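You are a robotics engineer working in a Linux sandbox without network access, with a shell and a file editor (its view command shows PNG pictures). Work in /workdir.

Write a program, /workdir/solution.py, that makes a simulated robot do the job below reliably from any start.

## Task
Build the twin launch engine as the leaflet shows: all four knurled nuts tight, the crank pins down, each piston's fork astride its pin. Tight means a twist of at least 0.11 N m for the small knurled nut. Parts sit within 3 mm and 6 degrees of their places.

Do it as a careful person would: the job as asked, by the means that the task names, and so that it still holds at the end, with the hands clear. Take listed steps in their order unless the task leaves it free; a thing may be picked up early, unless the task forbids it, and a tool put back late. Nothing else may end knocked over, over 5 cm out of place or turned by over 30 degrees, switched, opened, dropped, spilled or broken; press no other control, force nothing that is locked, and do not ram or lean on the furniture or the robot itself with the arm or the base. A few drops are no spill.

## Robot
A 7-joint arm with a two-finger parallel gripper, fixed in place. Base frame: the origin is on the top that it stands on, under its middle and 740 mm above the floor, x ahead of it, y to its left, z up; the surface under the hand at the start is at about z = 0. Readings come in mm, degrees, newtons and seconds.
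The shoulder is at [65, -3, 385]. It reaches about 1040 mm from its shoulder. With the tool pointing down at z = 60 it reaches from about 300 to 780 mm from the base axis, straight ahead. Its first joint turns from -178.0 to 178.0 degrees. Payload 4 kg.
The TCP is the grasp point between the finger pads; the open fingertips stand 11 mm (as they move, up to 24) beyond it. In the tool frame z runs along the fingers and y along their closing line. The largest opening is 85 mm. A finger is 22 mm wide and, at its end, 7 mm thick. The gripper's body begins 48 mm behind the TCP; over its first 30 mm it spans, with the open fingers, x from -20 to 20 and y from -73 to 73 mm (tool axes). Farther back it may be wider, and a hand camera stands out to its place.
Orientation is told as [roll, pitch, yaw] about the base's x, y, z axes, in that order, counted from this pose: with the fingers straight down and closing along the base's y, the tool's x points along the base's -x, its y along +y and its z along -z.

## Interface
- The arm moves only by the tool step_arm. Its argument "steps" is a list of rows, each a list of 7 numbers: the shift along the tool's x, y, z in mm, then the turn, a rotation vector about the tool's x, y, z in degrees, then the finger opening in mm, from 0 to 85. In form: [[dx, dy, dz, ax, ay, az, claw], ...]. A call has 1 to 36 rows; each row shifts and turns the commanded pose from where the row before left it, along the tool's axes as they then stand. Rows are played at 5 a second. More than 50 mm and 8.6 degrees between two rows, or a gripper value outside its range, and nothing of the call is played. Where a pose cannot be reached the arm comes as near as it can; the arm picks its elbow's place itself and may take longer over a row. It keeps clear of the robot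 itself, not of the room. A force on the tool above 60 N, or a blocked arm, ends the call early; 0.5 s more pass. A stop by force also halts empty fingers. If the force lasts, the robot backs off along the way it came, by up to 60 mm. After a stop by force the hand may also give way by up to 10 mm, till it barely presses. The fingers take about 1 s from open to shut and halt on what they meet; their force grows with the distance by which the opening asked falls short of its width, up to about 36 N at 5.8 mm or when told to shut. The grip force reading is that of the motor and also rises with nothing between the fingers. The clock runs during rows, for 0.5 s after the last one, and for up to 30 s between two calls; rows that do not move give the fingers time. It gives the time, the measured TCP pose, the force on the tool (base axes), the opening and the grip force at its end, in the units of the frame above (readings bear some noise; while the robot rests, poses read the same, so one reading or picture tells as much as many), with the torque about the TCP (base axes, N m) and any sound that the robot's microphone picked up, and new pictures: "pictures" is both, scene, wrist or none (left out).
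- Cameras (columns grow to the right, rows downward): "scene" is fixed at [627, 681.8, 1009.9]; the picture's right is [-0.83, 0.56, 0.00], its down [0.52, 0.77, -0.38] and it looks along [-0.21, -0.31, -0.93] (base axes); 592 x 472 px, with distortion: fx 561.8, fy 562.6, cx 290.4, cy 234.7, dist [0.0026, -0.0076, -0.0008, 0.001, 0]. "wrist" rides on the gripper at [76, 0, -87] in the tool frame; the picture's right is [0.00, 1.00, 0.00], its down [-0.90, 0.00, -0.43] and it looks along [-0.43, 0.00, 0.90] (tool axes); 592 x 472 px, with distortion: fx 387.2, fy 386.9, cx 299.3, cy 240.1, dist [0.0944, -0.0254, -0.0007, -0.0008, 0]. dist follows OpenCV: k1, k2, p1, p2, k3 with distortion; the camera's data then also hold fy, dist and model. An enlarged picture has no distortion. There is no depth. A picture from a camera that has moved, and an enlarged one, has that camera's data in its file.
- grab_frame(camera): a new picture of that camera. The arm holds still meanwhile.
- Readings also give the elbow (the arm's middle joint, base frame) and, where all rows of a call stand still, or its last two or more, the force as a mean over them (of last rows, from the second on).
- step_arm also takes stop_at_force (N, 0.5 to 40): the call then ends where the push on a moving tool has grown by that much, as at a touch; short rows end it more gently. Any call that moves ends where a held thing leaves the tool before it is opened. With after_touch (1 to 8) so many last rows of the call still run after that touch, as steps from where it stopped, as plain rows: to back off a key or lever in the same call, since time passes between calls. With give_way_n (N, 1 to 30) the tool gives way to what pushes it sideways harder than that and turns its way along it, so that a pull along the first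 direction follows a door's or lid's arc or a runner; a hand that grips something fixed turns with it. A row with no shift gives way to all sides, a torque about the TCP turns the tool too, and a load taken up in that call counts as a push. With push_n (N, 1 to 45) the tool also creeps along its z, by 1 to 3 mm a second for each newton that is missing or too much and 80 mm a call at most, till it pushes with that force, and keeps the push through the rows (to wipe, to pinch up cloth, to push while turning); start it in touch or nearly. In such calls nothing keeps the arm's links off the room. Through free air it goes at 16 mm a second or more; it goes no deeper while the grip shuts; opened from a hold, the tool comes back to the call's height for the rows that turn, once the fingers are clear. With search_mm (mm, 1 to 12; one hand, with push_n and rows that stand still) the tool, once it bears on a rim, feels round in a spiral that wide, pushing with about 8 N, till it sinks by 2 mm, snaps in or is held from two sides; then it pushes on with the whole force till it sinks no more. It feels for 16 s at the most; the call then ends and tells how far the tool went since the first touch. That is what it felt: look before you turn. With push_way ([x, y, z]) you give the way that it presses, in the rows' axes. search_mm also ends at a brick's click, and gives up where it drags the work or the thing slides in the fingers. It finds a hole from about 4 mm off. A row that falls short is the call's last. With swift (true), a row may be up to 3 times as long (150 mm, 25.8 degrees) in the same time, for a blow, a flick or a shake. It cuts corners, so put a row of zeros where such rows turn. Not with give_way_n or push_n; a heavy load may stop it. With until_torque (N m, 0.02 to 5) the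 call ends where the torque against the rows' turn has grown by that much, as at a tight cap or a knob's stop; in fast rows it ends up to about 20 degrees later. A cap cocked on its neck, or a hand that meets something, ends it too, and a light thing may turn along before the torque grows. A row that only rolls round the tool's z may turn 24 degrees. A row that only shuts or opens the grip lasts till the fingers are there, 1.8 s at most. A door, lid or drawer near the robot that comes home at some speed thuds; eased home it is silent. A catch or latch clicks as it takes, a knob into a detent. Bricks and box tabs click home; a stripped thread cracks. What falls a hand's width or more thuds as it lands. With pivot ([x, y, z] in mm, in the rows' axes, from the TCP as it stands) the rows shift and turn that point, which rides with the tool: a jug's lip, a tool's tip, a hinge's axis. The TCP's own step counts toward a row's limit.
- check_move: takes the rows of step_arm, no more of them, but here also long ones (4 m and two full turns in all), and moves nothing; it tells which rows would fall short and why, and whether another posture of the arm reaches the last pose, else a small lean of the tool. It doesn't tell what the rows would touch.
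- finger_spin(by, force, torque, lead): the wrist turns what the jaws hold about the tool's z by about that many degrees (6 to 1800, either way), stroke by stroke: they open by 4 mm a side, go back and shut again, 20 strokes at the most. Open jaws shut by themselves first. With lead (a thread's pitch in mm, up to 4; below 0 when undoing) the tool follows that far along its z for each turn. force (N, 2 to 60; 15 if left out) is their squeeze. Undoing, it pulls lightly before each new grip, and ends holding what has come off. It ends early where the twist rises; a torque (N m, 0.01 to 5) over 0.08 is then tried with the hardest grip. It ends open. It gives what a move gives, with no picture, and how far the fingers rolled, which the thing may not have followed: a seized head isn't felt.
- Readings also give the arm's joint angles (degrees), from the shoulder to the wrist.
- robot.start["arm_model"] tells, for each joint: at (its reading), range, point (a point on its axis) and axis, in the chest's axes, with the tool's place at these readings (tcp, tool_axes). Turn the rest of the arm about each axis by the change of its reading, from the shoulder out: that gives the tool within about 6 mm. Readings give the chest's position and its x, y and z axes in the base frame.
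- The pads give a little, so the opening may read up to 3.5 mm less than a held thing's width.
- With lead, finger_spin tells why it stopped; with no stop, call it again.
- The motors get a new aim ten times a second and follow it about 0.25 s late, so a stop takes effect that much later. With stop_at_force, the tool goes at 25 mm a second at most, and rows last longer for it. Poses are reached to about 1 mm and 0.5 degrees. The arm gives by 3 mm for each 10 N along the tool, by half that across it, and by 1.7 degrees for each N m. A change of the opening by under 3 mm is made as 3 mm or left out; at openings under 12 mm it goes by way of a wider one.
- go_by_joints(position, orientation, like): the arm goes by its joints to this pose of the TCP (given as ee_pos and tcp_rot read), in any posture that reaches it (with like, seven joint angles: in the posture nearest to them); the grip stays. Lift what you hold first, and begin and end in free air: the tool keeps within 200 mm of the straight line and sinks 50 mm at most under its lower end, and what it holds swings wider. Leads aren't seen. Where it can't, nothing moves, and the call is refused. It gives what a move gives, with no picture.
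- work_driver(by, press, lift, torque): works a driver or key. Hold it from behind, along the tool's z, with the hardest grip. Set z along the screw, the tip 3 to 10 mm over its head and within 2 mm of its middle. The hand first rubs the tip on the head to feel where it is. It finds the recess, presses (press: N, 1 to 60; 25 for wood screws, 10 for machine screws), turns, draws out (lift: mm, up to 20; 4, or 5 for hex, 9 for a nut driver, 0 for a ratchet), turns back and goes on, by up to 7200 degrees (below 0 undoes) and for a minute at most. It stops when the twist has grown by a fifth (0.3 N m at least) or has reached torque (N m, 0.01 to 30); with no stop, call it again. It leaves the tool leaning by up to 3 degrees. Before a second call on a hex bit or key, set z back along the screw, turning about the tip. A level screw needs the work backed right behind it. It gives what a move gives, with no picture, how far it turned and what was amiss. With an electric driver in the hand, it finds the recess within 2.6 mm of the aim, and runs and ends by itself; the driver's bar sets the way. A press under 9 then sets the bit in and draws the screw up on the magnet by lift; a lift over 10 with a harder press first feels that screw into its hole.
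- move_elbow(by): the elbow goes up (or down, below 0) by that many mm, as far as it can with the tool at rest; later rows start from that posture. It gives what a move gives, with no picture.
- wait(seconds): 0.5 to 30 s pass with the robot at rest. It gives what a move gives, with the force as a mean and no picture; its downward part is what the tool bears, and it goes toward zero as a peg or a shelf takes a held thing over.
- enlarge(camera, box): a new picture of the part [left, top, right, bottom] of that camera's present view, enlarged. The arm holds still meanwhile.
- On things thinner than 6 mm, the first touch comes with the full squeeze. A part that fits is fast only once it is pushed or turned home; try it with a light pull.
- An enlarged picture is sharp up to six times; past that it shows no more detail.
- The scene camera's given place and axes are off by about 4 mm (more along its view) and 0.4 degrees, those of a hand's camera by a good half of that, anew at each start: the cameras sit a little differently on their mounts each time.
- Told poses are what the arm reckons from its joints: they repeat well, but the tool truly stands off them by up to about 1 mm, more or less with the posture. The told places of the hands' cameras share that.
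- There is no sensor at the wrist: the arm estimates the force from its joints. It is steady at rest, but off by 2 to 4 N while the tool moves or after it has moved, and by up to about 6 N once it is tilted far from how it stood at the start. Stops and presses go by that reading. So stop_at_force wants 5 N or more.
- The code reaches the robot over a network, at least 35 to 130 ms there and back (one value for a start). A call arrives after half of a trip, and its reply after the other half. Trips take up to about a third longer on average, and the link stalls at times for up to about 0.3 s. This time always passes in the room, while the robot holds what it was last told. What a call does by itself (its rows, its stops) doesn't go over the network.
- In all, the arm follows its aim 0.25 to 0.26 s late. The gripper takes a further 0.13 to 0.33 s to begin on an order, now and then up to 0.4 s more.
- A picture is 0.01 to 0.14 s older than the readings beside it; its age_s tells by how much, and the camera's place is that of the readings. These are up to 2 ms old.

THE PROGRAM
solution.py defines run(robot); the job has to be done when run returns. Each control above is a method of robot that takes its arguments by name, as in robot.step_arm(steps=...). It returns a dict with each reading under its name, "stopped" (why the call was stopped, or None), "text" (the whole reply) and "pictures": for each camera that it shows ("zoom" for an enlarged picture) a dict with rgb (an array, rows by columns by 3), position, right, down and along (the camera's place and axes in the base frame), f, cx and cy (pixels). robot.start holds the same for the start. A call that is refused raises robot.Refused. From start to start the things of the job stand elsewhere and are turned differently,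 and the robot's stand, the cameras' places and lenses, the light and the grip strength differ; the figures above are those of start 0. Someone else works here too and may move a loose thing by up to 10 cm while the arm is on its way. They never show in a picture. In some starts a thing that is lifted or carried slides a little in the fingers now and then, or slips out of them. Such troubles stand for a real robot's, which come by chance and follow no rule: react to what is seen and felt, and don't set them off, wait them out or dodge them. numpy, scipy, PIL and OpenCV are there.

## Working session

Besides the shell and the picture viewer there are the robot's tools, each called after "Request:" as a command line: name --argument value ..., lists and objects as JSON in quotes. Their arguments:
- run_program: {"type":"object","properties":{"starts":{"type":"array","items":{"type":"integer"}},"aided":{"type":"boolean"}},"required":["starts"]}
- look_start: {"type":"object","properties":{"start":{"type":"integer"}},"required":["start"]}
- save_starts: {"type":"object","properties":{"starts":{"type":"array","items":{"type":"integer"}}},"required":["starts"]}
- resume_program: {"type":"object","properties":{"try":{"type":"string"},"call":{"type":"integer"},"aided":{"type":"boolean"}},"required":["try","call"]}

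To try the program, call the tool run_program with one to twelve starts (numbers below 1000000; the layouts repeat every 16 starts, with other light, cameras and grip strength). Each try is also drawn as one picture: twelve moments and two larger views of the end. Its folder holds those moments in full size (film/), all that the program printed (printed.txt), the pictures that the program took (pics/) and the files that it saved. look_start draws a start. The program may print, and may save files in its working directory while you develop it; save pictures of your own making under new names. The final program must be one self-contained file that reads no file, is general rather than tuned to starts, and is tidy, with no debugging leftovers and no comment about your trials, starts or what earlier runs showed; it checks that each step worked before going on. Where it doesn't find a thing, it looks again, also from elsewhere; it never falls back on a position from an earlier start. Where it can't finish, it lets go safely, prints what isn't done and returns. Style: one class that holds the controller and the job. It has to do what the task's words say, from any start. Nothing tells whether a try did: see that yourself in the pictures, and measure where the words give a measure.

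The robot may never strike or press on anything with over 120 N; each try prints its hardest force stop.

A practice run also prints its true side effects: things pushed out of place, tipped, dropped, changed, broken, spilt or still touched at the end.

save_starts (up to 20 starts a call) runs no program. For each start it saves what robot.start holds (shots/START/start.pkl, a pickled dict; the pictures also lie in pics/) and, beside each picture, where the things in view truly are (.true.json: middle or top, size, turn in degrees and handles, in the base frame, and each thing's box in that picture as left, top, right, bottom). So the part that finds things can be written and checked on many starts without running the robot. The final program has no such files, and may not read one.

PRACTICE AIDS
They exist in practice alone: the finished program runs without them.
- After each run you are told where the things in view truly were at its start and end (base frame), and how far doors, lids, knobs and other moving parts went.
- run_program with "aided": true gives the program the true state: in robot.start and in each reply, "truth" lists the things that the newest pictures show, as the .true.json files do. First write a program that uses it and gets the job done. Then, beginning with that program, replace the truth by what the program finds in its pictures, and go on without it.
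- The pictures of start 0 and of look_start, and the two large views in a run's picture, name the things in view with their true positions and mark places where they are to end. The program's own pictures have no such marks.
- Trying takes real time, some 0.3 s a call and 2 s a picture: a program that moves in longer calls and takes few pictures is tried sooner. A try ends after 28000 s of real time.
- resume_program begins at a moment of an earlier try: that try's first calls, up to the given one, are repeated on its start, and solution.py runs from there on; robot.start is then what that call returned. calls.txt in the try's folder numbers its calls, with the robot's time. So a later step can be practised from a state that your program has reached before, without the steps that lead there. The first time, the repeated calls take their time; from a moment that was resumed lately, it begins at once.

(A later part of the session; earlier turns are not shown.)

```bash
cd /workdir; ls; cmp solution.py bak/final_061.py && echo same; cat src/50_arm.py
```

```text
bak
dev
pics
runs
shots
solution.py
src
start0
same


class EngineBuilder:
    """The controller and the job."""

    def __init__(self, robot):
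        self.robot = robot
        self.take_in(robot.start)
        self.aim, self.claw = self.tool, FULL_OPENING       # what the arm and the fingers were last told
        self.mount = np.eye(4)                              # how the hand camera truly sits, against its told place
        self.kit = self.bed = self.wood = None              # the kit's pose, the engine bed, the board's colour
        self.held = self.grasp = self.width = None          # the held part, its pose in the tool, its width there
        self.things = [self.new_thing("stand", np.eye(4))]  # all that is known to be in the room
        self.last_seen = None                               # where to begin the next search
        self.former, self.decoys = [], []                   # where parts have been, and where they only seemed to be
        self.barred = []                                    # tool poses that the arm found no way to
        self.engine_lost = False

    @staticmethod
    def new_thing(kind, pose, shape=None):
        return Record(kind=kind, shape=shape or SHAPES[kind], pose=pose, seat=None, failures=0)

    def others(self, thing):
        return [other for other in self.things if other is not thing and other is not self.held]

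    def loose(self, kind=None):
        return [t for t in self.things if t.kind in PARTS and t.seat is None and kind in (None, t.kind)]

    def fitted(self, kind):
        return [t for t in self.things if t.kind == kind and (t.seat or kind == "bed")]

    # ------------------------------------------------------------ the arm

    def take_in(self, reply):
        self.reply = reply
        axes = Rotation.from_euler("xyz", reply["tcp_rot"], degrees=True).as_matrix()
        self.tool = frame(reply["ee_pos"], axes) @ FINGERS_DOWN
        self.joints = np.array(reply["joint angles"], float)
        self.opening = float(reply["opening"])

    def call(self, control, **arguments):
        """Calls a control of the robot. Losing the held part interrupts whatever was going on."""
        self.take_in(getattr(self.robot, control)(**arguments))
        if self.reply["stopped"]:
            self.aim = self.tool
        if self.held:
            self.held.pose = self.tool @ self.grasp
            if "left the tool" in self.reply["text"] or not self.grip_holds():
                log("  slip", self.opening, self.reply["finger_force"], within(self.kit, self.held.pose[:3, 3]))
                self.lose(self.held, "slipped out of the fingers")
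        return self.reply

    def grip_holds(self):
        return -4.5 < self.opening - self.width < 3

    def rows_to(self, goal, stride):
        """Rows of step_arm for a straight move, and where they end: shifts go by tenths of a mm."""
        start = pose = self.aim
        way, swing = goal[:3, 3] - start[:3, 3], turn_vector(start[:3, :3].T @ goal[:3, :3])
        count = int(max(1, np.ceil(length(way) / stride), np.ceil(length(swing) / min(8, 1 + stride / 3))))
        rows = []
        for share in np.linspace(0, 1, count + 1)[1:]:
            step = np.round(within(pose, start[:3, 3] + share * way), 1)
            twist = np.round(turn_vector(pose[:3, :3].T @ (start @ turn(swing, share))[:3, :3]), 2)
            rows.append([*step.tolist(), *twist.tolist(), self.claw])
            pose = pose @ shift(*step) @ turn(twist, 1)
        return rows, pose

    def move(self, goal, stride=20, **options):
        """Moves the tool straight to a pose. Tells whether it got there without a stop."""
        rows, end = self.rows_to(goal, stride)
        for first in range(0, len(rows), 36):
            reply = self.call("step_arm", steps=rows[first:first + 36], **options)
            if reply["stopped"] or "out of reach" in reply["text"]:
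                self.aim = self.tool
                return False
        self.aim = end
        return True

    def set_claw(self, opening):
        self.claw = float(np.clip(opening, 0, FULL_OPENING))
        self.call("step_arm", steps=[[0, 0, 0, 0, 0, 0, self.claw]] * 3)

    def hand(self, tool):
        return self.new_thing("hand", tool, hand_shape(round(self.opening)))

    # ------------------------------------------------------------ room to move

    def room(self, points, skip=None, most=40.0):
        """Each point's distance from the mat, the walls and the known things."""
        result = np.minimum(points[:, 2], most)
        if self.kit is not None:
            result = np.minimum(result, (WALLS - within(self.kit, points)[:, :2]).min(1))
        low, high = points.min(0) - most, points.max(0) + most
        for thing in self.others(skip):
            middle = carry(thing.pose, thing.shape.middle)
            if length(np.clip(middle, low, high) - middle) < thing.shape.radius:
                local = within(thing.pose, points)
                near = np.flatnonzero(solid_distance(thing.shape.bounds, local) < result)
                if len(near):
                    result[near] = np.minimum(result[near], distance(thing.shape, local[near]))
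        return result

    def hand_room(self, tool, opening, skip=None):
        shape = hand_shape(round(min(opening, FULL_OPENING)))
        return (self.room(carry(tool, shape.probes), skip, 20.0) - shape.room).min()

    def arm_room(self, joints):
        """The room left around the arm, whose elbow and wrist stand out to both sides."""
        elbow, wrist, tool = arm_links(joints)
        rails = [np.linspace(carry(elbow, 45 * side * Y), wrist[:3, 3], 8) for side in BOTH]
        spine = np.vstack([carry(wrist, [-25 * Y, 25 * Y]), np.linspace(SHOULDER, elbow[:3, 3], 9)[4:], *rails,
                           carry(tool, [-270 * Z, -230 * Z])])
        rooms = self.room(spine, most=92.0)
        return min(rooms[:2].min() - 62, rooms.min() - 50)

    def posture(self, tool):
        """The cost and the joint angles of the handiest posture for a pose, or None."""
        if any(length(tool[:3, 3] - pose[:3, 3]) < 30 and (tool * pose)[:3, :3].sum() > 2.95 for pose in self.barred):
            return None
        return next((found for found in postures(tool) if self.arm_room(found[1]) > 5), None)

    def load_points(self):
        """Points on the hand and on what it holds, in the tool's frame."""
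        points = hand_shape(round(self.opening)).probes[::3]
        return np.vstack([points, carry(self.grasp, self.held.shape.points[::4])]) if self.held else points

    def line_is_clear(self, start, goal):
        """Whether a straight move keeps clear, or at least comes no nearer to things than its ends."""
        points, way = self.load_points(), goal[:3, 3] - start[:3, 3]
        rooms = [self.room(carry(start, points) + share * way, most=8.0).min()
                 for share in np.linspace(0, 1, 2 + int(length(way) / 15))]
        return min(rooms) > min(5, rooms[0] - 0.5, rooms[-1] - 0.5)

    def swing_is_clear(self, start, first, last):
        """Whether hand, load and arm keep well clear on a joint move from a tool pose."""
        points, origin = self.load_points(), arm_links(first)[2][:3, 3]
        floor = 95 if length(arm_links(last)[2][:3, 3] - origin) > 90 else 30
        least = min(0, self.arm_room(first) - 2)
        for share in np.linspace(0, 1, 4 + int(np.abs(last - first).max() / 5)):
            joints = first + share * (last - first)
            placed = carry(arm_links(joints)[2], points) + (start[:3, 3] - origin) * (1 - share)
            if placed[:, 2].min() < floor or self.room(placed, most=16.0).min() < 15 or self.arm_room(joints) < least:
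                return False
        return True

    def swing(self, goal, joints, halvings=4):
        """A joint move. One that the robot refuses as too wide is made in halves."""
        angles = Rotation.from_matrix((goal @ FINGERS_DOWN)[:3, :3]).as_euler("xyz", degrees=True)
        try:
            reply = self.call("go_by_joints", position=goal[:3, 3].tolist(), orientation=angles.tolist(),
                              like=joints.tolist())
        except self.robot.Refused:
            log("  ref", halvings, self.joints.round(), joints.round())
            half = (self.joints + joints) / 2
            return (halvings > 0 and self.swing_is_clear(self.tool, self.joints, joints)
                    and self.swing(arm_links(half)[2], half, halvings - 1) and self.swing(goal, joints, halvings - 1))
        if reply["stopped"]:
            raise InterruptedError("the arm met something on its way")
        self.aim = goal
        return True

    def raised(self, tool, joints, height):
        """A pose lifted to a height and shifted so that the arm neither folds nor meets things; and its joints."""
        inward, least = unit((SHOULDER - tool[:3, 3]) * (1, 1, 0)), min(0, self.arm_room(joints) - 2)
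        for aside in (0, 70, -70) if tool[2, 3] < height - 5 else ():
            lifted = shift(*(aside * np.cross(Z, inward) + (height - tool[2, 3]) * Z)) @ tool
            paths = [np.linspace(tool, shift(*drawn * inward) @ lifted, 6)
                     for drawn in (0, 30, -30, 60, -60, 100, -100, 150)]
            for path in sorted(paths, key=lambda path: max(440, reach_left(path).max()) // 8):
                near = min((q for _, q in postures(path[-1])), key=lambda q: length(q - joints), default=None)
                if near is not None and self.arm_room(near) > least and self.line_is_clear(tool, path[-1]):
                    return path[-1], near
        return tool, joints

    def rise(self, height):
        self.move(self.raised(self.aim, self.joints, height)[0])

    def descend(self, goal):
        """Goes down to a pose. At a touch it goes back up, and notes the place as one to look at."""
        start = self.aim
        if self.move(goal, stop_at_force=15):
            return True
        self.last_seen = goal[:3, 3]
        self.move(start)
        return False

    def travel(self, goal):
        """Takes the tool to a pose in free air: up as far as needed, across, and down.

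        Where no single joint move gets across, it goes by way of a posture high over the table.
        """
        final = self.posture(goal)
        routes = [(None, height) for height in (0, 120, 150, 180, 210, 250, 290, 340)]
        routes += itertools.product((0.5, 0, 1, None), (150, 250, 340, 420))
        refusals = 0
        for detour, height in routes if final else ():
            stops = [self.raised(self.aim, self.joints, height), self.raised(goal, final[1], height)]
            (up, first), (over, last) = stops
            if detour is not None:
                x, y, _ = (1 - detour) * up[:3, 3] + detour * over[:3, 3] - SHOULDER
                high = np.array([np.degrees(np.arctan2(y, x)), 15, 0, 85, 0, 75, (first[6] + last[6]) / 2])
                stops.insert(1, (arm_links(high)[2], high))
            if all(self.swing_is_clear(*start, end[1]) for start, end in zip(stops, stops[1:])):
                if up is not self.aim and not self.move(up):
                    return False
                if all(self.swing_is_clear(self.tool, self.joints, q) and self.swing(tool, q) for tool, q in stops[1:]):
                    return over is goal or self.descend(goal)
                refusals += 1
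                if refusals > 3:
                    break
        return False

    # ------------------------------------------------------------ looking

    def snap(self, points=None, camera="wrist"):
        """An enlarged picture that holds the points, or the camera's whole view."""
        lens = self.robot.start["pictures"][camera]
        size = np.array(lens["rgb"].shape[1::-1])
        low, high = np.zeros(2), size
        if points is not None:
            eye = Record(pose=self.tool @ CAMERA @ self.mount, f=lens["f"], centre=np.array([lens["cx"], lens["cy"]]))
            pixels = np.clip(project(eye, points), 0, size)
            half = size / 2 * np.clip(((np.ptp(pixels, axis=0) + 16) / size).max(), 1 / 6, 1)
            middle = np.clip((pixels.min(0) + pixels.max(0)) / 2, half, size - half)
            low, high = middle - half, middle + half
        picture = self.robot.enlarge(camera=camera, box=[int(edge) for edge in (*low, *high)])["pictures"]["zoom"]
        if camera != "wrist":
            return make_view(picture)
        view = make_view(picture, self.mount)
        view.tool = view.told @ inverse(CAMERA)
        view.blockers = [self.hand(view.tool)]
        return view

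    def snap_thing(self, thing, margin=5.0):
        """A picture of a thing, taken once the arm has come to rest."""
        self.call("wait", seconds=0.5)
        points = carry(thing.pose, thing.shape.edges)
        return self.snap(np.vstack([points + margin * side * way for side in BOTH for way in (X, Y)]))

    def eye_poses(self, eye, target, yaws=range(0, 360, 30)):
        """Tool poses, with their costs, that have the camera at a place and the target in its clear view."""
        outward = unit((eye - SHOULDER) * (1, 1, 0))
        for lean, yaw in itertools.product((0, 15, -15, 30, 45), yaws):
            camera = frame(eye, (turn(np.cross(outward, Z), lean) @ turn(Z, yaw) @ FINGERS_DOWN @ CAMERA)[:3, :3])
            right, down, along = within(camera, target)
            if along > 0 and abs(right) < 0.3 * along and -0.3 * along < down < 0.15 * along:
                yield abs(lean) / 40 + np.hypot(right, down) / along, camera @ inverse(CAMERA)

    def go_to_best(self, options):
        """Travels to the handiest of some tool poses, each given with a cost of its own."""
        rated = []
        for cost, tool in sorted(options, key=lambda option: option[0]):
            reached = self.posture(tool)
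            if reached and self.hand_room(tool, self.opening) > 12:
                rated.append((cost + reached[0] + np.abs(reached[1] - self.joints).max() / 300, tool))
            if len(rated) > 12:
                break
        return any(self.travel(tool) for _, tool in sorted(rated, key=lambda option: option[0])[:3])

    def look_from(self, eye, target, yaws=range(0, 360, 30)):
        return self.go_to_best(self.eye_poses(eye, target, yaws))

    def look_at(self, points, far, earlier=(), skip=None):
        """Brings the camera to where it sees the points well, and from a side unlike the earlier views'."""
        target, options = points.mean(0), []
        points = points[::1 + len(points) // 40]
        for slant, heading, extra in itertools.product((22, 38, 8), range(0, 360, 30), (0, 70)):
            way = carry(turn(Z, heading) @ turn(Y, slant), Z)
            eye = target + (far + extra) * way
            unseen = blocked(Record(pose=shift(*eye), blockers=[]), points, self.others(skip)).mean()
            like = sum(max(0, 1 - angle_between(way, unit(view.pose[:3, 3] - target)) / 45) for view in earlier)
            options += [(cost + 5 * unseen + 5 * like + extra / 100 + abs(slant - 25) / 40, tool)
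                        for cost, tool in self.eye_poses(eye, target, heading + np.array([180, 90, -90, 0]))]
        return self.go_to_best(options)
```

```bash
cd /workdir; grep -n "def arm_links" -A28 src/*.py | head -90; cat dev/build.sh; cat dev/r4.py; cat dev/ex_sw2.py; cat dev/final.py
```

```text
src/20_models.py:122:def arm_links(joints):
src/20_models.py-123-    """The poses of elbow, wrist and tool at the given joint angles. Elbow and wrist bend about y."""
src/20_models.py-124-    q = joints
src/20_models.py-125-    elbow = shift(*SHOULDER) @ turn(Z, q[0]) @ turn(Y, q[1]) @ shift(0, 0, UPPER_ARM) @ turn(Z, -q[2])
src/20_models.py-126-    wrist = elbow @ turn(Y, q[3]) @ shift(0, 0, FOREARM) @ turn(Z, -q[4])
src/20_models.py-127-    return elbow, wrist, wrist @ turn(Y, q[5]) @ turn(Z, 180 - q[6]) @ shift(0, 0, HAND)
src/20_models.py-128-
src/20_models.py-129-
src/20_models.py-130-def reach_left(tools):
src/20_models.py-131-    """How much farther the arm could stretch at tool poses."""
src/20_models.py-132-    return UPPER_ARM + FOREARM - 4 - length(tools[..., :3, 3] - HAND * tools[..., :3, 2] - SHOULDER)
src/20_models.py-133-
src/20_models.py-134-
src/20_models.py-135-def postures(tool):
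src/20_models.py-136-    """Joint angles that reach a tool pose, each with how awkward it is: best with the elbow high and off the mast."""
src/20_models.py-137-    reach = carry(tool, -HAND * Z) - SHOULDER
src/20_models.py-138-    span = length(reach)
src/20_models.py-139-    if span < 268 or reach_left(tool) < 0:
src/20_models.py-140-        return []
src/20_models.py-141-    bend = 180 - np.degrees(np.arccos((UPPER_ARM ** 2 + FOREARM ** 2 - span ** 2) / (2 * UPPER_ARM * FOREARM)))
src/20_models.py-142-    lift = np.degrees(np.arccos((UPPER_ARM ** 2 + span ** 2 - FOREARM ** 2) / (2 * UPPER_ARM * span)))
src/20_models.py-143-    highest = carry(turn(unit(np.cross(reach, Z)), lift), reach / span)
src/20_models.py-144-    found = []
src/20_models.py-145-    for swivel in (0, -20, 20, -40, 40):
src/20_models.py-146-        upper = carry(turn(reach / span, swivel), highest)
src/20_models.py-147-        q = [np.degrees(np.arctan2(upper[1], upper[0])), angle_between(upper, Z)]
src/20_models.py-148-        if upper[:2] @ reach[:2] < 0:
src/20_models.py-149-            q = [np.degrees(np.arctan2(-upper[1], -upper[0])), -q[1]]
src/20_models.py-150-        axes = turn(Z, q[0]) @ turn(Y, q[1])
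#!/bin/bash
# usage: build.sh [dev override file [state pickle]]
cd /workdir; cat src/*.py dev/devtools.py > dev/sol.py; cp dev/sol.py solution.py
if [ -n "$2" ]; then echo "_STATE = '$(base64 -w0 $2)'" >> solution.py; else echo "_STATE = None" >> solution.py; fi
if [ -n "$1" ]; then cat "$1" >> solution.py; fi


def run(robot):
    b = _builder(robot)
    step, survey = b.step, b.survey
    def logged(seat):
        b.done = next(i for i, s in enumerate(SEATS) if s is seat)
        if b.done == 0 and not _os.path.exists('first'): open('first', 'w'); _save(b)
        log('== seat', seat.kind, seat.pose[:3, 3])
        try:
            ok = step(seat); b.done += ok
            return ok
        finally:
            _save(b)
    b.step = logged
    b.build()
    log('END', getattr(b, 'done', None))


def run(robot):
    a = np.array(robot.start["joint angles"], float); b = np.array([-48.2, 32.1, -20.2, 116.3, 49.9, 5.4, 55.4])
    now = [a]
    def go(q, show=True):
        tool = arm_links(q)[2]
        P = np.array([arm_links(now[0] + s * (q - now[0]))[2][:3, 3] for s in np.linspace(0, 1, 21)])
        off, sink = length(np.cross(P - P[0], unit(P[-1] - P[0]))).max(), min(P[0, 2], P[-1, 2]) - P[:, 2].min()
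        o = Rotation.from_matrix((tool @ FINGERS_DOWN)[:3, :3]).as_euler("xyz", degrees=True).tolist()
        t0 = robot.wait(seconds=0.5)["time"]
        try:
            r = robot.go_by_joints(position=tool[:3, 3].tolist(), like=q.tolist(), orientation=o)
        except robot.Refused as e:
            print("refused", round(off), round(sink)); return
        extra = [l[:60] for l in r["text"].split("\n") if not l.startswith(_USUAL + ('hardest', 'stops'))]
        if show or extra: print("travel %.0f off %.0f sink %.0f q5 %.0f: %.1f s" % (np.abs(q - now[0]).max(), off, sink, q[5], r["time"] - t0), (np.array(r["joint angles"]) - q).round().tolist(), extra, *([r['joint angles'], r['elbow'], r['ee_pos']] if r['stopped'] else []))
        now[0] = np.array(r["joint angles"], float)
    def back(q):
        for p in np.linspace(now[0], q, 5)[1:]: go(p, False)
    for s0, s1 in ((0, 0.98), (0.05, 1.0), (0.1, 1.0), (0.2, 1.1), (0.25, 1.15), (0.2, 1.25), (0, 1.1), (0, 1.3), (1.0, 0), (1.15, 0.1)):
        back(a + s0 * (b - a)); print(s0, s1, end=' '); go(a + s1 * (b - a))
import ast, glob, re, sys
text = "".join(open(f).read() for f in sorted(glob.glob('/workdir/src/*.py')))
lines = [l for l in text.split('\n') if not re.match(r'\s*log\(', l)]
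text = '\n'.join(lines)
text = re.sub(r'\n{4,}', '\n\n\n', text)
text = re.sub(r'\n\n+(# -{20,})', r'\n\n\n\1', text)
tree = ast.parse(text)
assert 'log(' not in text.replace('np.log(', '')
out = sys.argv[1] if len(sys.argv) > 1 else '/workdir/solution.py'
open(out, 'w').write(text)
for n, l in enumerate(text.split('\n'), 1):
    if len(l) > 120: print('LONG', n, len(l), l.strip()[:70])
names = [n.id for n in ast.walk(tree) if isinstance(n, ast.Name) and isinstance(n.ctx, ast.Load)] + [n.attr for n in ast.walk(tree) if isinstance(n, ast.Attribute) and isinstance(n.ctx, ast.Load)]
for node in ast.walk(tree):
    if isinstance(node, ast.FunctionDef):
        if node.name not in names and node.name not in ('run', '__init__'): print('UNUSED def', node.name)
        loads = {n.id for n in ast.walk(node) if isinstance(n, ast.Name) and isinstance(n.ctx, ast.Load)}
        stores = {n.id for n in ast.walk(node) if isinstance(n, ast.Name) and isinstance(n.ctx, ast.Store)} | {a.arg for a in node.args.args}
        for s in stores - loads - {'_', 'self'}: print('UNUSED var', node.name, s)
        if not ast.get_docstring(node) and node.end_lineno - node.lineno > 5: print('NODOC', node.name)
for node in tree.body:
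    if isinstance(node, ast.Assign):
        for n in ast.walk(node.targets[0]):
            if isinstance(n, ast.Name) and n.id not in names: print('UNUSED const', n.id)
for node in ast.walk(tree):
    if isinstance(node, ast.Attribute) and isinstance(node.ctx, ast.Store) and node.attr not in names: print('UNUSED attr', node.attr)
print(len(text.split('\n')), 'lines')
```

```bash
cd /workdir; cat src/60*.py src/70_job.py; wc -l src/*.py solution.py
```

```text
    # ------------------------------------------------------------ finding the kit

    def spot_kit(self, view):
        """The kit's rough pose if this picture shows it."""
        whole = make_shape(SHAPES["bed"].solids[:5] + SHAPES["board"].solids + SHAPES["rests"].solids, 3.0)
        offsets = grid(*[np.arange(-48, 49, 4)] * 2, [0])
        found = []
        for middle in red_patches(view, 40)[:3]:
            poses = [shift(*middle[:2], 0) @ turn(Z, yaw) for yaw in range(0, 360, 2)]
            for pose in best_of(sweep([view], whole, poses, offsets, 4, 250), poses, offsets, 3):
                found.append(fit([view], whole, pose, prior=leeway((20, 20, 1), (0.02, 0.02, 5)), reaches=(8, 5, 3)))
        best = max(found, key=lambda result: result.score, default=None)
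        return best.pose if best and best.score > 0.33 else None

    def find_kit(self):
        """Finds the engine bed, and calibrates the hand camera on it."""
        self.rise(400)
        scene = self.snap(camera="scene")
        pose = self.spot_kit(scene)
        for heading in (15, 50, -20, 80, -50):
            place = turn(Z, heading)
            if pose is None and self.look_from(carry(place, [420, 0, 560]), carry(place, [520, 0, 0])):
                pose = self.spot_kit(self.snap())
        if pose is None:
            raise InterruptedError("the engine bed was not found")
        self.place_kit(pose, [scene])
        bed, views, target = SHAPES["bed"], [], carry(pose, 50 * Z)
        for yaw, height in zip(np.arange(0, 360, 60), (225, 340) * 3):
            if self.look_from(target + carry(turn(Z, yaw), [-0.4 * height, 0, height]), target, [yaw]):
                views.append(self.snap_thing(self.bed))
        level = leeway((10, 10, 0.01), (0.01, 0.01, 2))
        rough = max((fit(views, bed, shift(x, y, -pose[2, 3]) @ pose, prior=level, reaches=(6, 5))
                     for x, y in grid([-7, 0, 7], [-7, 0, 7])), key=lambda result: result.score)
        found = fit(views, bed, rough.pose, (), leeway((4, 4, 0.3), (0.005, 0.005, 1.2)), (5, 4, 3, 2, 1, 0.4), True)
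        log("kit", found.score, found.pose[:3, 3], found.mount[:3, 3], turn_vector(found.mount[:3, :3]))
        if found.score < 0.3:
            raise InterruptedError("the engine bed could not be measured")
        self.mount = found.mount
        self.place_kit(found.pose, [scene, self.snap(camera="scene")])

    def place_kit(self, pose, views):
        """Enters the kit, with its tall parts in their holders till they have been looked for."""
        self.kit = pose
        self.things[1:] = [self.new_thing(kind, pose) for kind in ("bed", "board", "rests", "sill")]
        self.bed = self.things[1]
        self.things.append(self.new_thing("leaflet", find_leaflet(views, pose)))
        self.things += [self.new_thing(kind, pose @ shift(*at)) for kind, at in STOWED]

    # ------------------------------------------------------------ finding the parts

    def overview(self):
        """Pictures that show every place of the work area from at least two sides."""
        views, stations = [], np.arange(-380, 381, 190)
        for side, stations in ((70, stations), (-130, stations[::-1])):
            for station in stations:
                target = carry(self.kit, [station, -10, 0])
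                wanted = carry(self.kit, [station, side, 450])
                inward = unit((SHOULDER - wanted) * (1, 1, 0))
                if any(self.look_from(wanted + drawn * inward, target) for drawn in (0, 50, -50, 100, 160)):
                    views += [self.snap(carry(self.kit, grid([station - 115, station + 115], across, [0, 40])))
                              for across in ([-240, 0], [-10, 230])]
        return views

    def views_around(self, place, half=140):
        """Pictures of the surroundings of a place from three sides."""
        views = []
        for _ in range(3):
            if self.look_at(place * (1, 1, 0) + grid([-40, 40], [-40, 40], [20]), 2.8 * half, views):
                views += [self.snap(place * (1, 1, 0) + grid([-8 * a, half * a], [-8 * b, half * b], [0, 40]))
                          for a in BOTH for b in BOTH]
        return views

    def missing(self):
        counts = {kind: part.count - sum(t.kind == kind for t in self.things) for kind, part in PARTS.items()}
        return {kind: count for kind, count in counts.items() if count > 0}

    def forget(self, thing):
        self.things = [other for other in self.things if other is not thing]
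        self.former.append(thing)

    def lose(self, thing, how):
        """Gives up what is known of a part's place, and interrupts whatever was going on."""
        self.forget(thing)
        self.held, self.last_seen = None, thing.pose[:3, 3]
        raise InterruptedError(f"the {thing.kind} {how}")

    def doubt(self, thing, why):
        """Loses a part, and trusts its place less when it is searched for."""
        self.decoys.append(carry(thing.pose, thing.shape.middle))
        self.lose(thing, why)

    def roll_call(self, views):
        """Forgets the loose parts that are no longer where the pictures should show them."""
        for thing in self.loose():
            shown = best_views(views, carry(thing.pose, thing.shape.middle), self.others(thing), 3)
            if shown and thing is not self.held:
                found = judge(shown, thing.shape, thing.pose, self.others(thing), self.wood, leeway(1.5, 2), (2.5, 1))
                if found.extent > 4 * thing.shape.radius and (found.worth < 0.17 or found.colour < 0.2):
                    log("gone", thing.kind, found.score, found.colour, found.extent)
                    self.forget(thing)

    def search(self, views, levels):
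        """Looks for the missing parts in the pictures: the large ones, and those that lie plainly, first."""
        self.roll_call(views)
        area = chart(views, self.things, self.kit, self.wood, levels)
        if area.cloth.sum() > 3000 and not any(thing.kind == "cloth" for thing in self.things):
            low, high = np.percentile(grid(*AREA)[area.cloth.ravel()], (6, 94), axis=0)
            folds = make_shape([box("cloth", (low[0], high[0]), (low[1], high[1]), (0, 20))], 8.0)
            self.things.append(self.new_thing("cloth", self.kit, folds))
        for odd, least in ((False, 0.36), (True, 0.33), (True, 0.2)):
            for kind, count in self.missing().items():
                for found in self.candidates(views, area, kind, odd):
                    if count and found.worth > least and self.can_lie(SHAPES[kind], found.pose):
                        log("found", kind, within(self.kit, found.middle), lean_of(kind, found.pose), found.score, found.colour)
                        self.things.append(self.new_thing(kind, found.pose))
                        taken = np.zeros_like(area.cloth)
                        taken[cell_of(within(self.kit, carry(found.pose, SHAPES[kind].points)))] = True
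                        taken = ndimage.binary_dilation(taken, iterations=3)
                        area.busy[:, taken], area.unseen[:, taken], count = 0, True, count - 1

    def can_lie(self, shape, pose, skip=None):
        """Whether a part could rest so: over the table, on something, and in nothing."""
        points = carry(pose, shape.points[::2])
        rooms, middle = self.room(points, skip, 9.0), carry(pose, shape.middle)
        rivals = [t for t in self.others(skip) if t.shape is shape or t.kind in PARTS and t.seat is None]
        apart = all((distance(rival.shape, within(rival.pose, points)) < 1).mean() < 0.1 for rival in rivals)
        return apart and within(self.kit, middle)[1] > AREA[1][0] and rooms.min() < 7 and np.percentile(rooms, 10) > -3

    def candidates(self, views, area, kind, odd):
        """The poses at which the pictures may show a kind of part, the best first."""
        shape, results = SHAPES[kind], []
        known = [thing for thing in self.others(None) if thing.kind != "cloth"]
        guesses = []
        for thing in [thing for thing in self.former if thing.kind == kind][-3:]:
            guesses += [(0.7, thing.pose), *nudged_poses(views, thing, known)]
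        for spot, oddly in itertools.product(spots_in(area), {False, odd}):
            guesses += likely_poses(views, kind, spot, area, known, self.kit, oddly)
        tried, most = [], 6 + 4 * (PARTS[kind].count + len(area.levels))
        for rough, pose in sorted(guesses, key=lambda guess: -guess[0]):
            middle = carry(pose, shape.middle)
            if rough > 0.42 and len(tried) < most and sum(length(middle - other) < 10 for other in tried) < 2 + odd:
                tried.append(middle)
                found = judge(best_views(views, middle, known, 4), shape, pose, known, self.wood,
                              leeway(4, 10), (3, 1.5, 0.8))
                found.middle = carry(found.pose, shape.middle)
                shown = found.extent / (shape.step * (len(shape.edges) + len(shape.flanks)))
                found.worth *= min(1, 1.2 * shown ** 0.5)
                found.worth *= 0.7 ** sum(length(found.middle - place) < 10 for place in self.decoys)
                if found.colour > 0.25:
                    results.append(found)
        return sorted(results, key=lambda result: (0.2 - result.worth) * result.extent ** 0.5)

    def survey(self, levels=GROUND):
        views = self.overview()
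        if self.wood is None:
            self.wood = wood_colour(views, self.kit)
        self.search(views, levels)

    def look_for_missing(self):
        """Searches around where a part was last seen, then everywhere, while one is unaccounted for."""
        place, self.last_seen = self.last_seen, None
        self.rise(self.aim[2, 3] + 30)
        self.set_claw(FULL_OPENING)
        if place is not None:
            over_engine = length(within(self.kit, place)[:2]) < 170
            self.search(self.views_around(place), GROUND + ENGINE_LEVELS * bool(over_engine))
        if self.missing():
            self.survey(GROUND + ENGINE_LEVELS)

    def measure(self, thing, views):
        """The best fit of a loose part near its known place, in its known attitude or another one."""
        shape, others = thing.shape, self.others(thing)
        middle = carry(thing.pose, shape.middle)
        turns = [np.eye(4)]
        if shape.radius < 40:
            turns += [turn(thing.pose[:3, 1], 180)] + [turn(way, 18 * side) for way in (X, Y) for side in BOTH]
        starts = [shift(*middle) @ turned @ shift(*-middle) @ thing.pose for turned in turns]
        if thing.kind == "crank":
            starts = [thing.pose @ turn(Z, end) @ turn(X, roll) for end in (0, 180) for roll in (0, -40, 40, 180)]
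        fits = [judge(views, shape, start, others, self.wood, leeway(4, 12), COARSE) for start in starts]
        if max(found.worth for found in fits) < 0.47:
            spot = within(self.kit, middle) * (1, 1, carry(thing.pose, shape.edges)[:, 2].min() > 22)
            guesses = nudged_poses(views, thing, others)
            for odd in (False, True):
                guesses += likely_poses(views, thing.kind, spot, None, others, self.kit, odd)
            fits += [judge(views, shape, start, others, self.wood, leeway(4, 12), COARSE) for _, start in guesses]
        log("  measure", [round(f.worth, 2) for f in fits])
        best = max(fits, key=lambda found: (found.worth - 0.2) * found.extent)
        level = squared(thing.kind, best.pose)
        if level is not None:
            in_slot = thing.kind == "piston" and level[2, 2] > 0.9
            level = frame(level[:3, 3], self.kit[:3, :3]) if in_slot else level
            level = judge(views, shape, level, others, self.wood, leeway(10, 0.02) if in_slot else LEVEL, FINE)
            best = level if level.worth > (0.8 if in_slot else 0.92) * best.worth else best
        return best

    def close_views(self, thing):
        """Close pictures of a part from two sides."""
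        views, points = [], carry(thing.pose, thing.shape.points)
        for _ in range(2):
            if self.look_at(points, 165 + thing.shape.radius, views, thing):
                views.append(self.snap_thing(thing, 9))
        return views

    def inspect(self, thing):
        """Measures a loose part by a close look."""
        views = self.close_views(thing)
        if not views:
            raise InterruptedError(f"the camera could not be brought to the {thing.kind}")
        found = self.measure(thing, views)
        log("inspect", thing.kind, len(views), within(self.kit, found.pose[:3, 3]), lean_of(thing.kind, found.pose), found.score, found.colour, misfit(thing.kind, found.pose, thing.pose))
        if found.worth < 0.3 or not self.can_lie(thing.shape, found.pose, thing):
            self.doubt(thing, "is no longer where it was")
        thing.pose = found.pose
        self.former.append(self.new_thing(thing.kind, thing.pose))

    # ------------------------------------------------------------ planning grips

    def standoff(self, thing, tool):
        """How far the tool backs off along itself till its fingertips are clear of a part."""
        return fingertip(20) + 12 - within(tool, carry(thing.pose, thing.shape.edges))[:, 2].min()

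    def rate_pick(self, thing, tool, width):
        """The cost and the opening for taking a part at a tool pose, or None."""
        closed = hand_shape(round(width))
        least = self.hand_room(tool, width, thing)
        if least < 0.6 or distance(thing.shape, within(thing.pose, carry(tool, closed.probes))).min() < -0.9:
            return None
        reached = self.posture(tool)
        back = self.standoff(thing, tool)
        if not reached or not self.posture(tool @ shift(0, 0, -back)) or not postures(shift(0, 0, 25) @ tool):
            return None
        options = []
        for spare in (12, 7, 4):
            opening = min(width + spare, FULL_OPENING)
            room = least
            for step in np.linspace(0, back, 2 + int(back / 12)):
                if room > 0.5:
                    room = min(room, self.hand_room(tool @ shift(0, 0, -step), opening))
            if room > 0.5:
                options.append((reached[0] + 2.5 / room, opening))
                if room > min(least, spare / 2) - 1:
                    break
        return min(options, default=None)

    def fitting(self, thing, seat, grasp, width, short=0.0):
        """The cost and the part's pose on the engine for the handiest way to fit what is so held, or None.

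        The hand needs room till the part is at most so far short of its seat.
        """
        options = []
        back = -self.way_to(seat) * (seat.entries[0] + 12)
        poses = shift(0, 0, seat.proud) @ seat.pose @ PARTS[seat.kind].alike
        tools = self.bed.pose @ poses @ inverse(grasp)
        tilts, slants = tilt_of(tools), tilt_of(tools @ CAMERA)
        for number in np.flatnonzero((tilts < tilts.min() + 5) & (slants < 58)):
            tool = shift(0, 0, short) @ tools[number]
            reached = self.posture(tool)
< truncated lines 260-517 >
...:
            pose = nearest_alike(seat.kind, pose, self.held.pose)
        elif seat.kind == "crank":
            _, y, z = self.held.pose[:3, 2] @ pose[:3, :3]
            pose = pose @ turn(X, np.degrees(np.arctan2(-y, z)))
        return pose @ inverse(self.held.pose) @ self.tool

    def push(self, goal, way, depth, stride):
        """Pushes the held part on till it is depth before its place. Tells how far before its place it is."""
        for force in (7, 12):
            if self.move(shift(*-way * depth) @ goal, stride, stop_at_force=force):
                break
            log("  stop", within(goal, self.tool[:3, 3]), self.reply["ft_force"])
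            if (goal[:3, 3] - self.tool[:3, 3]) @ way < max(depth, 0) + 1:
                break
        return (goal[:3, 3] - self.tool[:3, 3]) @ way

    def slide_on(self, seat, place, feel):
        """Takes the held part past its guides, feeling for them if need be. Tells whether it went home."""
        way, goal = self.way_to(seat), self.line_up(seat, place)
        for entry in seat.entries:
            if self.push(goal, way, entry + 3, 4) > entry + 6:
                return False
            goal = self.line_up(seat, place)
            self.move(shift(*-way * (entry + 2)) @ goal, 2, stop_at_force=12)
            past = max(entry - 6, 1)
            if self.push(goal, way, past, 1.2) > past + 2.5:
                if not feel:
                    return False
                self.call("step_arm", steps=[[0] * 7] * 3, push_n=8, search_mm=3,
                          push_way=(way @ self.tool[:3, :3]).tolist())
                self.aim = self.tool
                goal = shift(*way * ((goal[:3, 3] - self.tool[:3, 3]) @ way)) @ self.tool
        self.push(goal, way, 2, 2.5)
        short = self.push(goal, way, -3, 1)
        log("  home", seat.kind, short, within(goal, self.tool[:3, 3]), self.reply["ft_force"])
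        return short < np.clip(entry / 3, 3.5, 6)

    def insert(self, seat, place):
        """Brings the held part to its seat and pushes it home, or else draws it back."""
        way, home = self.way_to(seat), False
        self.reach(shift(*-way * (seat.entries[0] + 12)) @ self.bed.pose @ place @ inverse(self.grasp))
        start = self.aim[:3, 3]
        self.former.append(self.new_thing(seat.kind, self.bed.pose @ place))
        try:
            home = self.slide_on(seat, place, self.held.failures > 1)
        finally:
            if self.held and not home:
                self.move(shift(*way * ((start - self.aim[:3, 3]) @ way)) @ self.aim, 3, stop_at_force=25)
        if not home:
            raise InterruptedError(f"the {seat.kind} did not go home")

    def sight(self, thing):
        """A fit of a part close to the hand, which also tells where it is in the tool's frame."""
        view = self.snap_thing(thing, 7)
        found = judge([view], thing.shape, thing.pose, self.others(thing), self.wood, leeway(2, 3), COARSE)
        found.in_tool = inverse(view.tool) @ found.pose
        return found

    def turn_nut(self, angle, strokes):
        """Turns the nut between the fingers in strokes, following its thread."""
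        rows = angle // 24
        stroke = ([[0, 0, 0, 0, 0, 0, 0]] + [[0, 0, 0.1 * (row % 2), 0, 0, 24, 0] for row in range(rows)]
                  + [[0, 0, 0, 0, 0, 0, self.claw]] + [[0, 0, 0, 0, 0, -24, self.claw]] * rows)
        if not self.call("step_arm", steps=stroke * strokes)["stopped"]:
            self.aim = self.aim @ shift(0, 0, 0.1 * (rows // 2) * strokes)

    def tighten(self, nut, seat):
        """Runs a nut down its stud with the tool on the stud's axis, and tightens it."""
        hold = shift(0, 0, fingertip(17) - 1)
        tools = [shift(*nut.pose[:3, 3] + 18 * Z) @ hold @ turn(Z, yaw) @ FINGERS_DOWN for yaw in range(0, 360, 15)]
        upright = min(tools, key=lambda tool: abs(postures(tool)[0][1][6] - 96) if postures(tool) else np.inf)
        self.set_claw(26)
        self.reach(upright)
        tight, unwound = False, self.joints[6]
        for number in range(12):
            seen = self.sight(nut)
            height = seen.pose[2, 3] - seat.pose[2, 3]
            log("  nut", seen.score, height, seen.in_tool[:3, 3], self.reply["ft_force"])
            if seen.worth < 0.17:
                self.move(shift(0, 0, 18) @ self.aim)
                self.lose(nut, "is no longer on its stud")
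            nut.pose = seen.pose
            if tight:
                break
            self.move(hold @ frame(carry(self.tool, seen.in_tool[:3, 3]), upright[:3, :3]), 5, stop_at_force=10)
            if height > 2.6 and number < 6:
                self.turn_nut(192, 2)
            else:
                tight = "twist" in str(self.call("finger_spin", by=800, lead=PITCH, torque=0.12)["stopped"])
                self.aim = self.tool
                if tight:
                    self.turn_nut(72, 2)
                else:
                    self.move(self.aim @ turn(Z, (self.joints[6] - unwound) / 2))
            nut.pose[2, 3] = self.tool[2, 3] - hold[2, 3]
        self.move(shift(0, 0, 18) @ self.aim)
        if not tight or height > 3.5:
            raise InterruptedError("the nut did not get tight")
        nut.pose = self.bed.pose @ seat.pose

    def true_crank(self):
        """Slides and rolls the crank by its sleeve till it lies centred with its pins down."""
        crank, seat = self.fitted("crank")[0], SEATS[0]
        before, springback = 90, 0
        for _ in range(6):
            self.set_claw(FULL_OPENING)
            views = self.close_views(crank)
            engine = fit(views, self.bed.shape, self.bed.pose, self.others(self.bed), leeway((2, 2, 0.005), 0.01)).pose
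            bearings = leeway((3, 0.01, 0.01), (20, 0.01, 0.01), engine[:3, :3])
            starts = [engine @ seat.pose @ turn(X, roll) for roll in range(0, 360, 30)]
            found = max((fit(views, crank.shape, start, self.others(crank), bearings, COARSE) for start in starts),
                        key=lambda result: result.score)
            place = inverse(engine @ seat.pose) @ found.pose
            crank.pose = self.bed.pose @ seat.pose @ place
            slid, roll = place[0, 3], np.degrees(np.arctan2(place[2, 1], place[1, 1]))
            log("  crank", found.score, slid, roll)
            if found.score < 0.25:
                break
            if abs(slid) < 1 and abs(roll) < 3:
                return
            before, springback = roll, springback + 0.7 * roll * (abs(before) < 20 and abs(roll) < 20)
            half = np.clip((roll + springback) / 2, -30, 30)
            poses = [[self.bed.pose @ seat.pose @ shift(x, 0, 0) @ turn(X, lean) @ turn(Z, yaw) @ FINGERS_DOWN
                      @ shift(0, 0, 4 - fingertip(20)) for x, lean in ((slid, half), (0, -half))] for yaw in (0, 180)]
            poses = [pair for pair in poses if all(map(self.posture, pair))]
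            if not poses:
                break
            self.grip(crank, min((first for first, _ in poses), key=lambda tool: self.posture(tool)[0]), 19.8, 32)
            pivot, steps = shift(0, 0, fingertip(20) - 4), 1 + int(abs(half) / 3)
            start = self.aim @ pivot
            for share in np.linspace(0, 1, steps + 1)[1:]:
                axis = self.bed.pose[:3, 0]
                self.move(frame(start[:3, 3] - share * slid * axis, (turn(axis, -2 * half * share) @ start)[:3, :3])
                          @ inverse(pivot), 10)
            self.let_go()
        raise InterruptedError("the crank could not be set with its pins down")

    # ------------------------------------------------------------ the job

    def pick_out(self, seat):
        """A loose part for a seat, looked for if need be, and measured."""
        if not self.loose(seat.kind) or self.last_seen is not None:
            self.look_for_missing()
        if not self.loose(seat.kind):
            raise InterruptedError(f"no {seat.kind} was found")
        thing = min(self.loose(seat.kind), key=lambda t: (t.failures, length(t.pose[:3, 3] - self.kit[:3, 3])))
        self.set_claw(FULL_OPENING)
        self.inspect(thing)
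        return thing

    def in_the_way(self, thing):
        """The loose part that most hinders the grip that would take a part if it lay alone, or None.

        Where there is no such grip, the part's nearest neighbour counts, as it may lean on that.
        """
        things, self.things = self.things, [t for t in self.things if t is thing or t.seat or t.kind not in PARTS]
        try:
            plan = self.plan(thing, None)
        finally:
            self.things = things
        points = (carry(plan.tool, hand_shape(round(plan.opening)).probes) if plan
                  else carry(thing.pose, thing.shape.points))
        gaps = [(distance(t.shape, within(t.pose, points)).min(), t) for t in self.loose() if t is not thing]
        gap, nearest = min(gaps, key=lambda pair: pair[0], default=(np.inf, None))
        return nearest if gap < 40 else None

    def fetch(self, thing, seat):
        """Picks up a part for a seat, or else a part that is in its way. Tells whether the grip is meant to fit it."""
        plan = self.plan(thing, seat)
        log("plan", plan and (plan.cost, plan.direct, plan.width, plan.opening, angle_between(plan.tool[:3, 2], -Z)))
        thing.failures += 1
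        other = plan is None and thing.failures > 1 and self.in_the_way(thing)
        if other:
            self.inspect(other)
            plan = self.plan(other, None)
            thing = other if plan else thing
        if plan is None:
            self.barred = []
            if thing.failures > 2:
                self.doubt(thing, "cannot be gripped where it lies")
            raise InterruptedError(f"the {thing.kind} cannot be gripped where it lies")
        self.grip(thing, plan.tool, plan.width, plan.opening)
        thing.failures = 0
        self.lift()
        return plan.direct

    def sits(self, thing, place, views, plainly=True):
        """Whether the pictures show a part at its place. One that shows only in part is held to less."""
        there, near = (judge(views, thing.shape, start, self.others(thing), self.wood, leeway(2, 3), reaches)
                       for start, reaches in ((place, FINE), (thing.pose, COARSE)))
        best = there if there.worth > 0.88 * near.worth else near
        off, askew = misfit(thing.kind, best.pose, place)
        log("  sits", best.worth, best.colour, best.pose[:3, 3] - place[:3, 3], off, askew, there.worth, near.worth, best.extent)
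        if plainly:
            return off < 3.5 and best.worth > 0.2 and (askew < 6 or thing.kind == "crank")
        return off < 3.5 and best.worth > 0.14

    def fit_part(self, seat):
        """Puts a part on a seat, or at least sets it down so that it can be gripped more handily."""
        thing, place = self.held or self.pick_out(seat), shift(0, 0, seat.proud) @ seat.pose
        if not self.held:
            off, askew = misfit(seat.kind, thing.pose, self.bed.pose @ seat.pose)
            if off < 2 + seat.proud and askew < 5:
                thing.seat = seat
                return None
            if not self.fetch(thing, seat):
                return self.set_down(seat)
        if thing.kind != seat.kind:
            return self.set_down()
        thing.failures += 1
        hold = thing, seat, self.grasp, self.width
        chosen = thing.failures < 4 and (self.fitting(*hold) or self.fitting(*hold, seat.drop))
        if not chosen:
            thing.failures = 0
            return self.set_down(seat)
        self.insert(seat, chosen[1])
        self.let_go()
        thing.failures = 0
        view = self.snap_thing(thing, 7)
        if not self.sits(thing, self.sight_engine(seat) @ place, [view]):
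            self.set_claw(FULL_OPENING)
            if not self.sits(thing, self.bed.pose @ place, self.close_views(thing)):
                raise InterruptedError(f"the {seat.kind} does not sit right")
        thing.seat, thing.pose, self.barred = seat, self.bed.pose @ place, []

    def step(self, seat):
        """Works at a step of the leaflet. Tells whether it is done."""
        if self.engine_lost:
            self.find_engine()
        if not self.on_seat(seat):
            self.fit_part(seat)
        thing = self.on_seat(seat)
        if thing and seat.kind == "nut":
            self.tighten(thing, seat)
        if thing and seat.kind in ("crank", "wheel"):
            self.true_crank()
        return thing is not None

    def on_seat(self, seat):
        return next((thing for thing in self.things if thing.seat is seat), None)

    def attempt(self, action, *arguments):
        """Tries an action once. Tells whether it ran through and did not say that it is unfinished."""
        try:
            return action(*arguments) is not False
        except (InterruptedError, ValueError, self.robot.Refused) as trouble:
            log("TROUBLE", trouble, _trace(trouble))
            print(f"Setback: {trouble}.")
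            return False

    def persist(self, times, action, *arguments):
        return any(self.attempt(action, *arguments) for _ in range(times))

    def misplaced(self):
        """The fitted parts that a last look from three sides does not show on their seats."""
        views, points = [], np.vstack([carry(t.pose, t.shape.points) for t in self.things if t.seat])
        self.set_claw(FULL_OPENING)
        for _ in range(3):
            if self.look_at(points, 330, views):
                self.call("wait", seconds=0.5)
                views.append(self.snap(points))
        bed = self.bed
        engine = fit(views, bed.shape, bed.pose, self.others(bed), leeway((2, 2, 0.005), 0.3), COARSE).pose
        return [t.kind for t in self.things if t.seat and not self.sits(t, engine @ t.seat.pose, views, False)]

    def stand_back(self):
        """Lets go of what is still held, on the board if it can, and takes the hand clear."""
        if self.held and not self.persist(3, lambda: self.set_down() if self.held else None):
            self.move(shift(0, 0, -self.aim[2, 3]) @ self.aim, 5, stop_at_force=6)
            self.let_go()
        self.rise(400)

    def build(self):
        """Does the whole job, and prints what is not done."""
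        undone = list(SEATS)
        if self.persist(3, self.find_kit) and self.persist(3, self.survey):
            while undone and self.persist(12, self.step, undone[0]):
                undone.pop(0)
        if undone:
            print("Not done:", ", ".join(seat.kind for seat in undone))
        else:
            self.attempt(lambda: print("Out of place at the last look:", ", ".join(self.misplaced()) or "nothing"))
        self.persist(2, self.stand_back)


def run(robot):
    EngineBuilder(robot).build()
   238 src/10_head.py
   164 src/20_models.py
   152 src/25_parts.py
   221 src/30_sight.py
   226 src/35_search.py
   275 src/50_arm.py
   216 src/60_find.py
   588 src/70_job.py
  2059 solution.py
  4139 total
```

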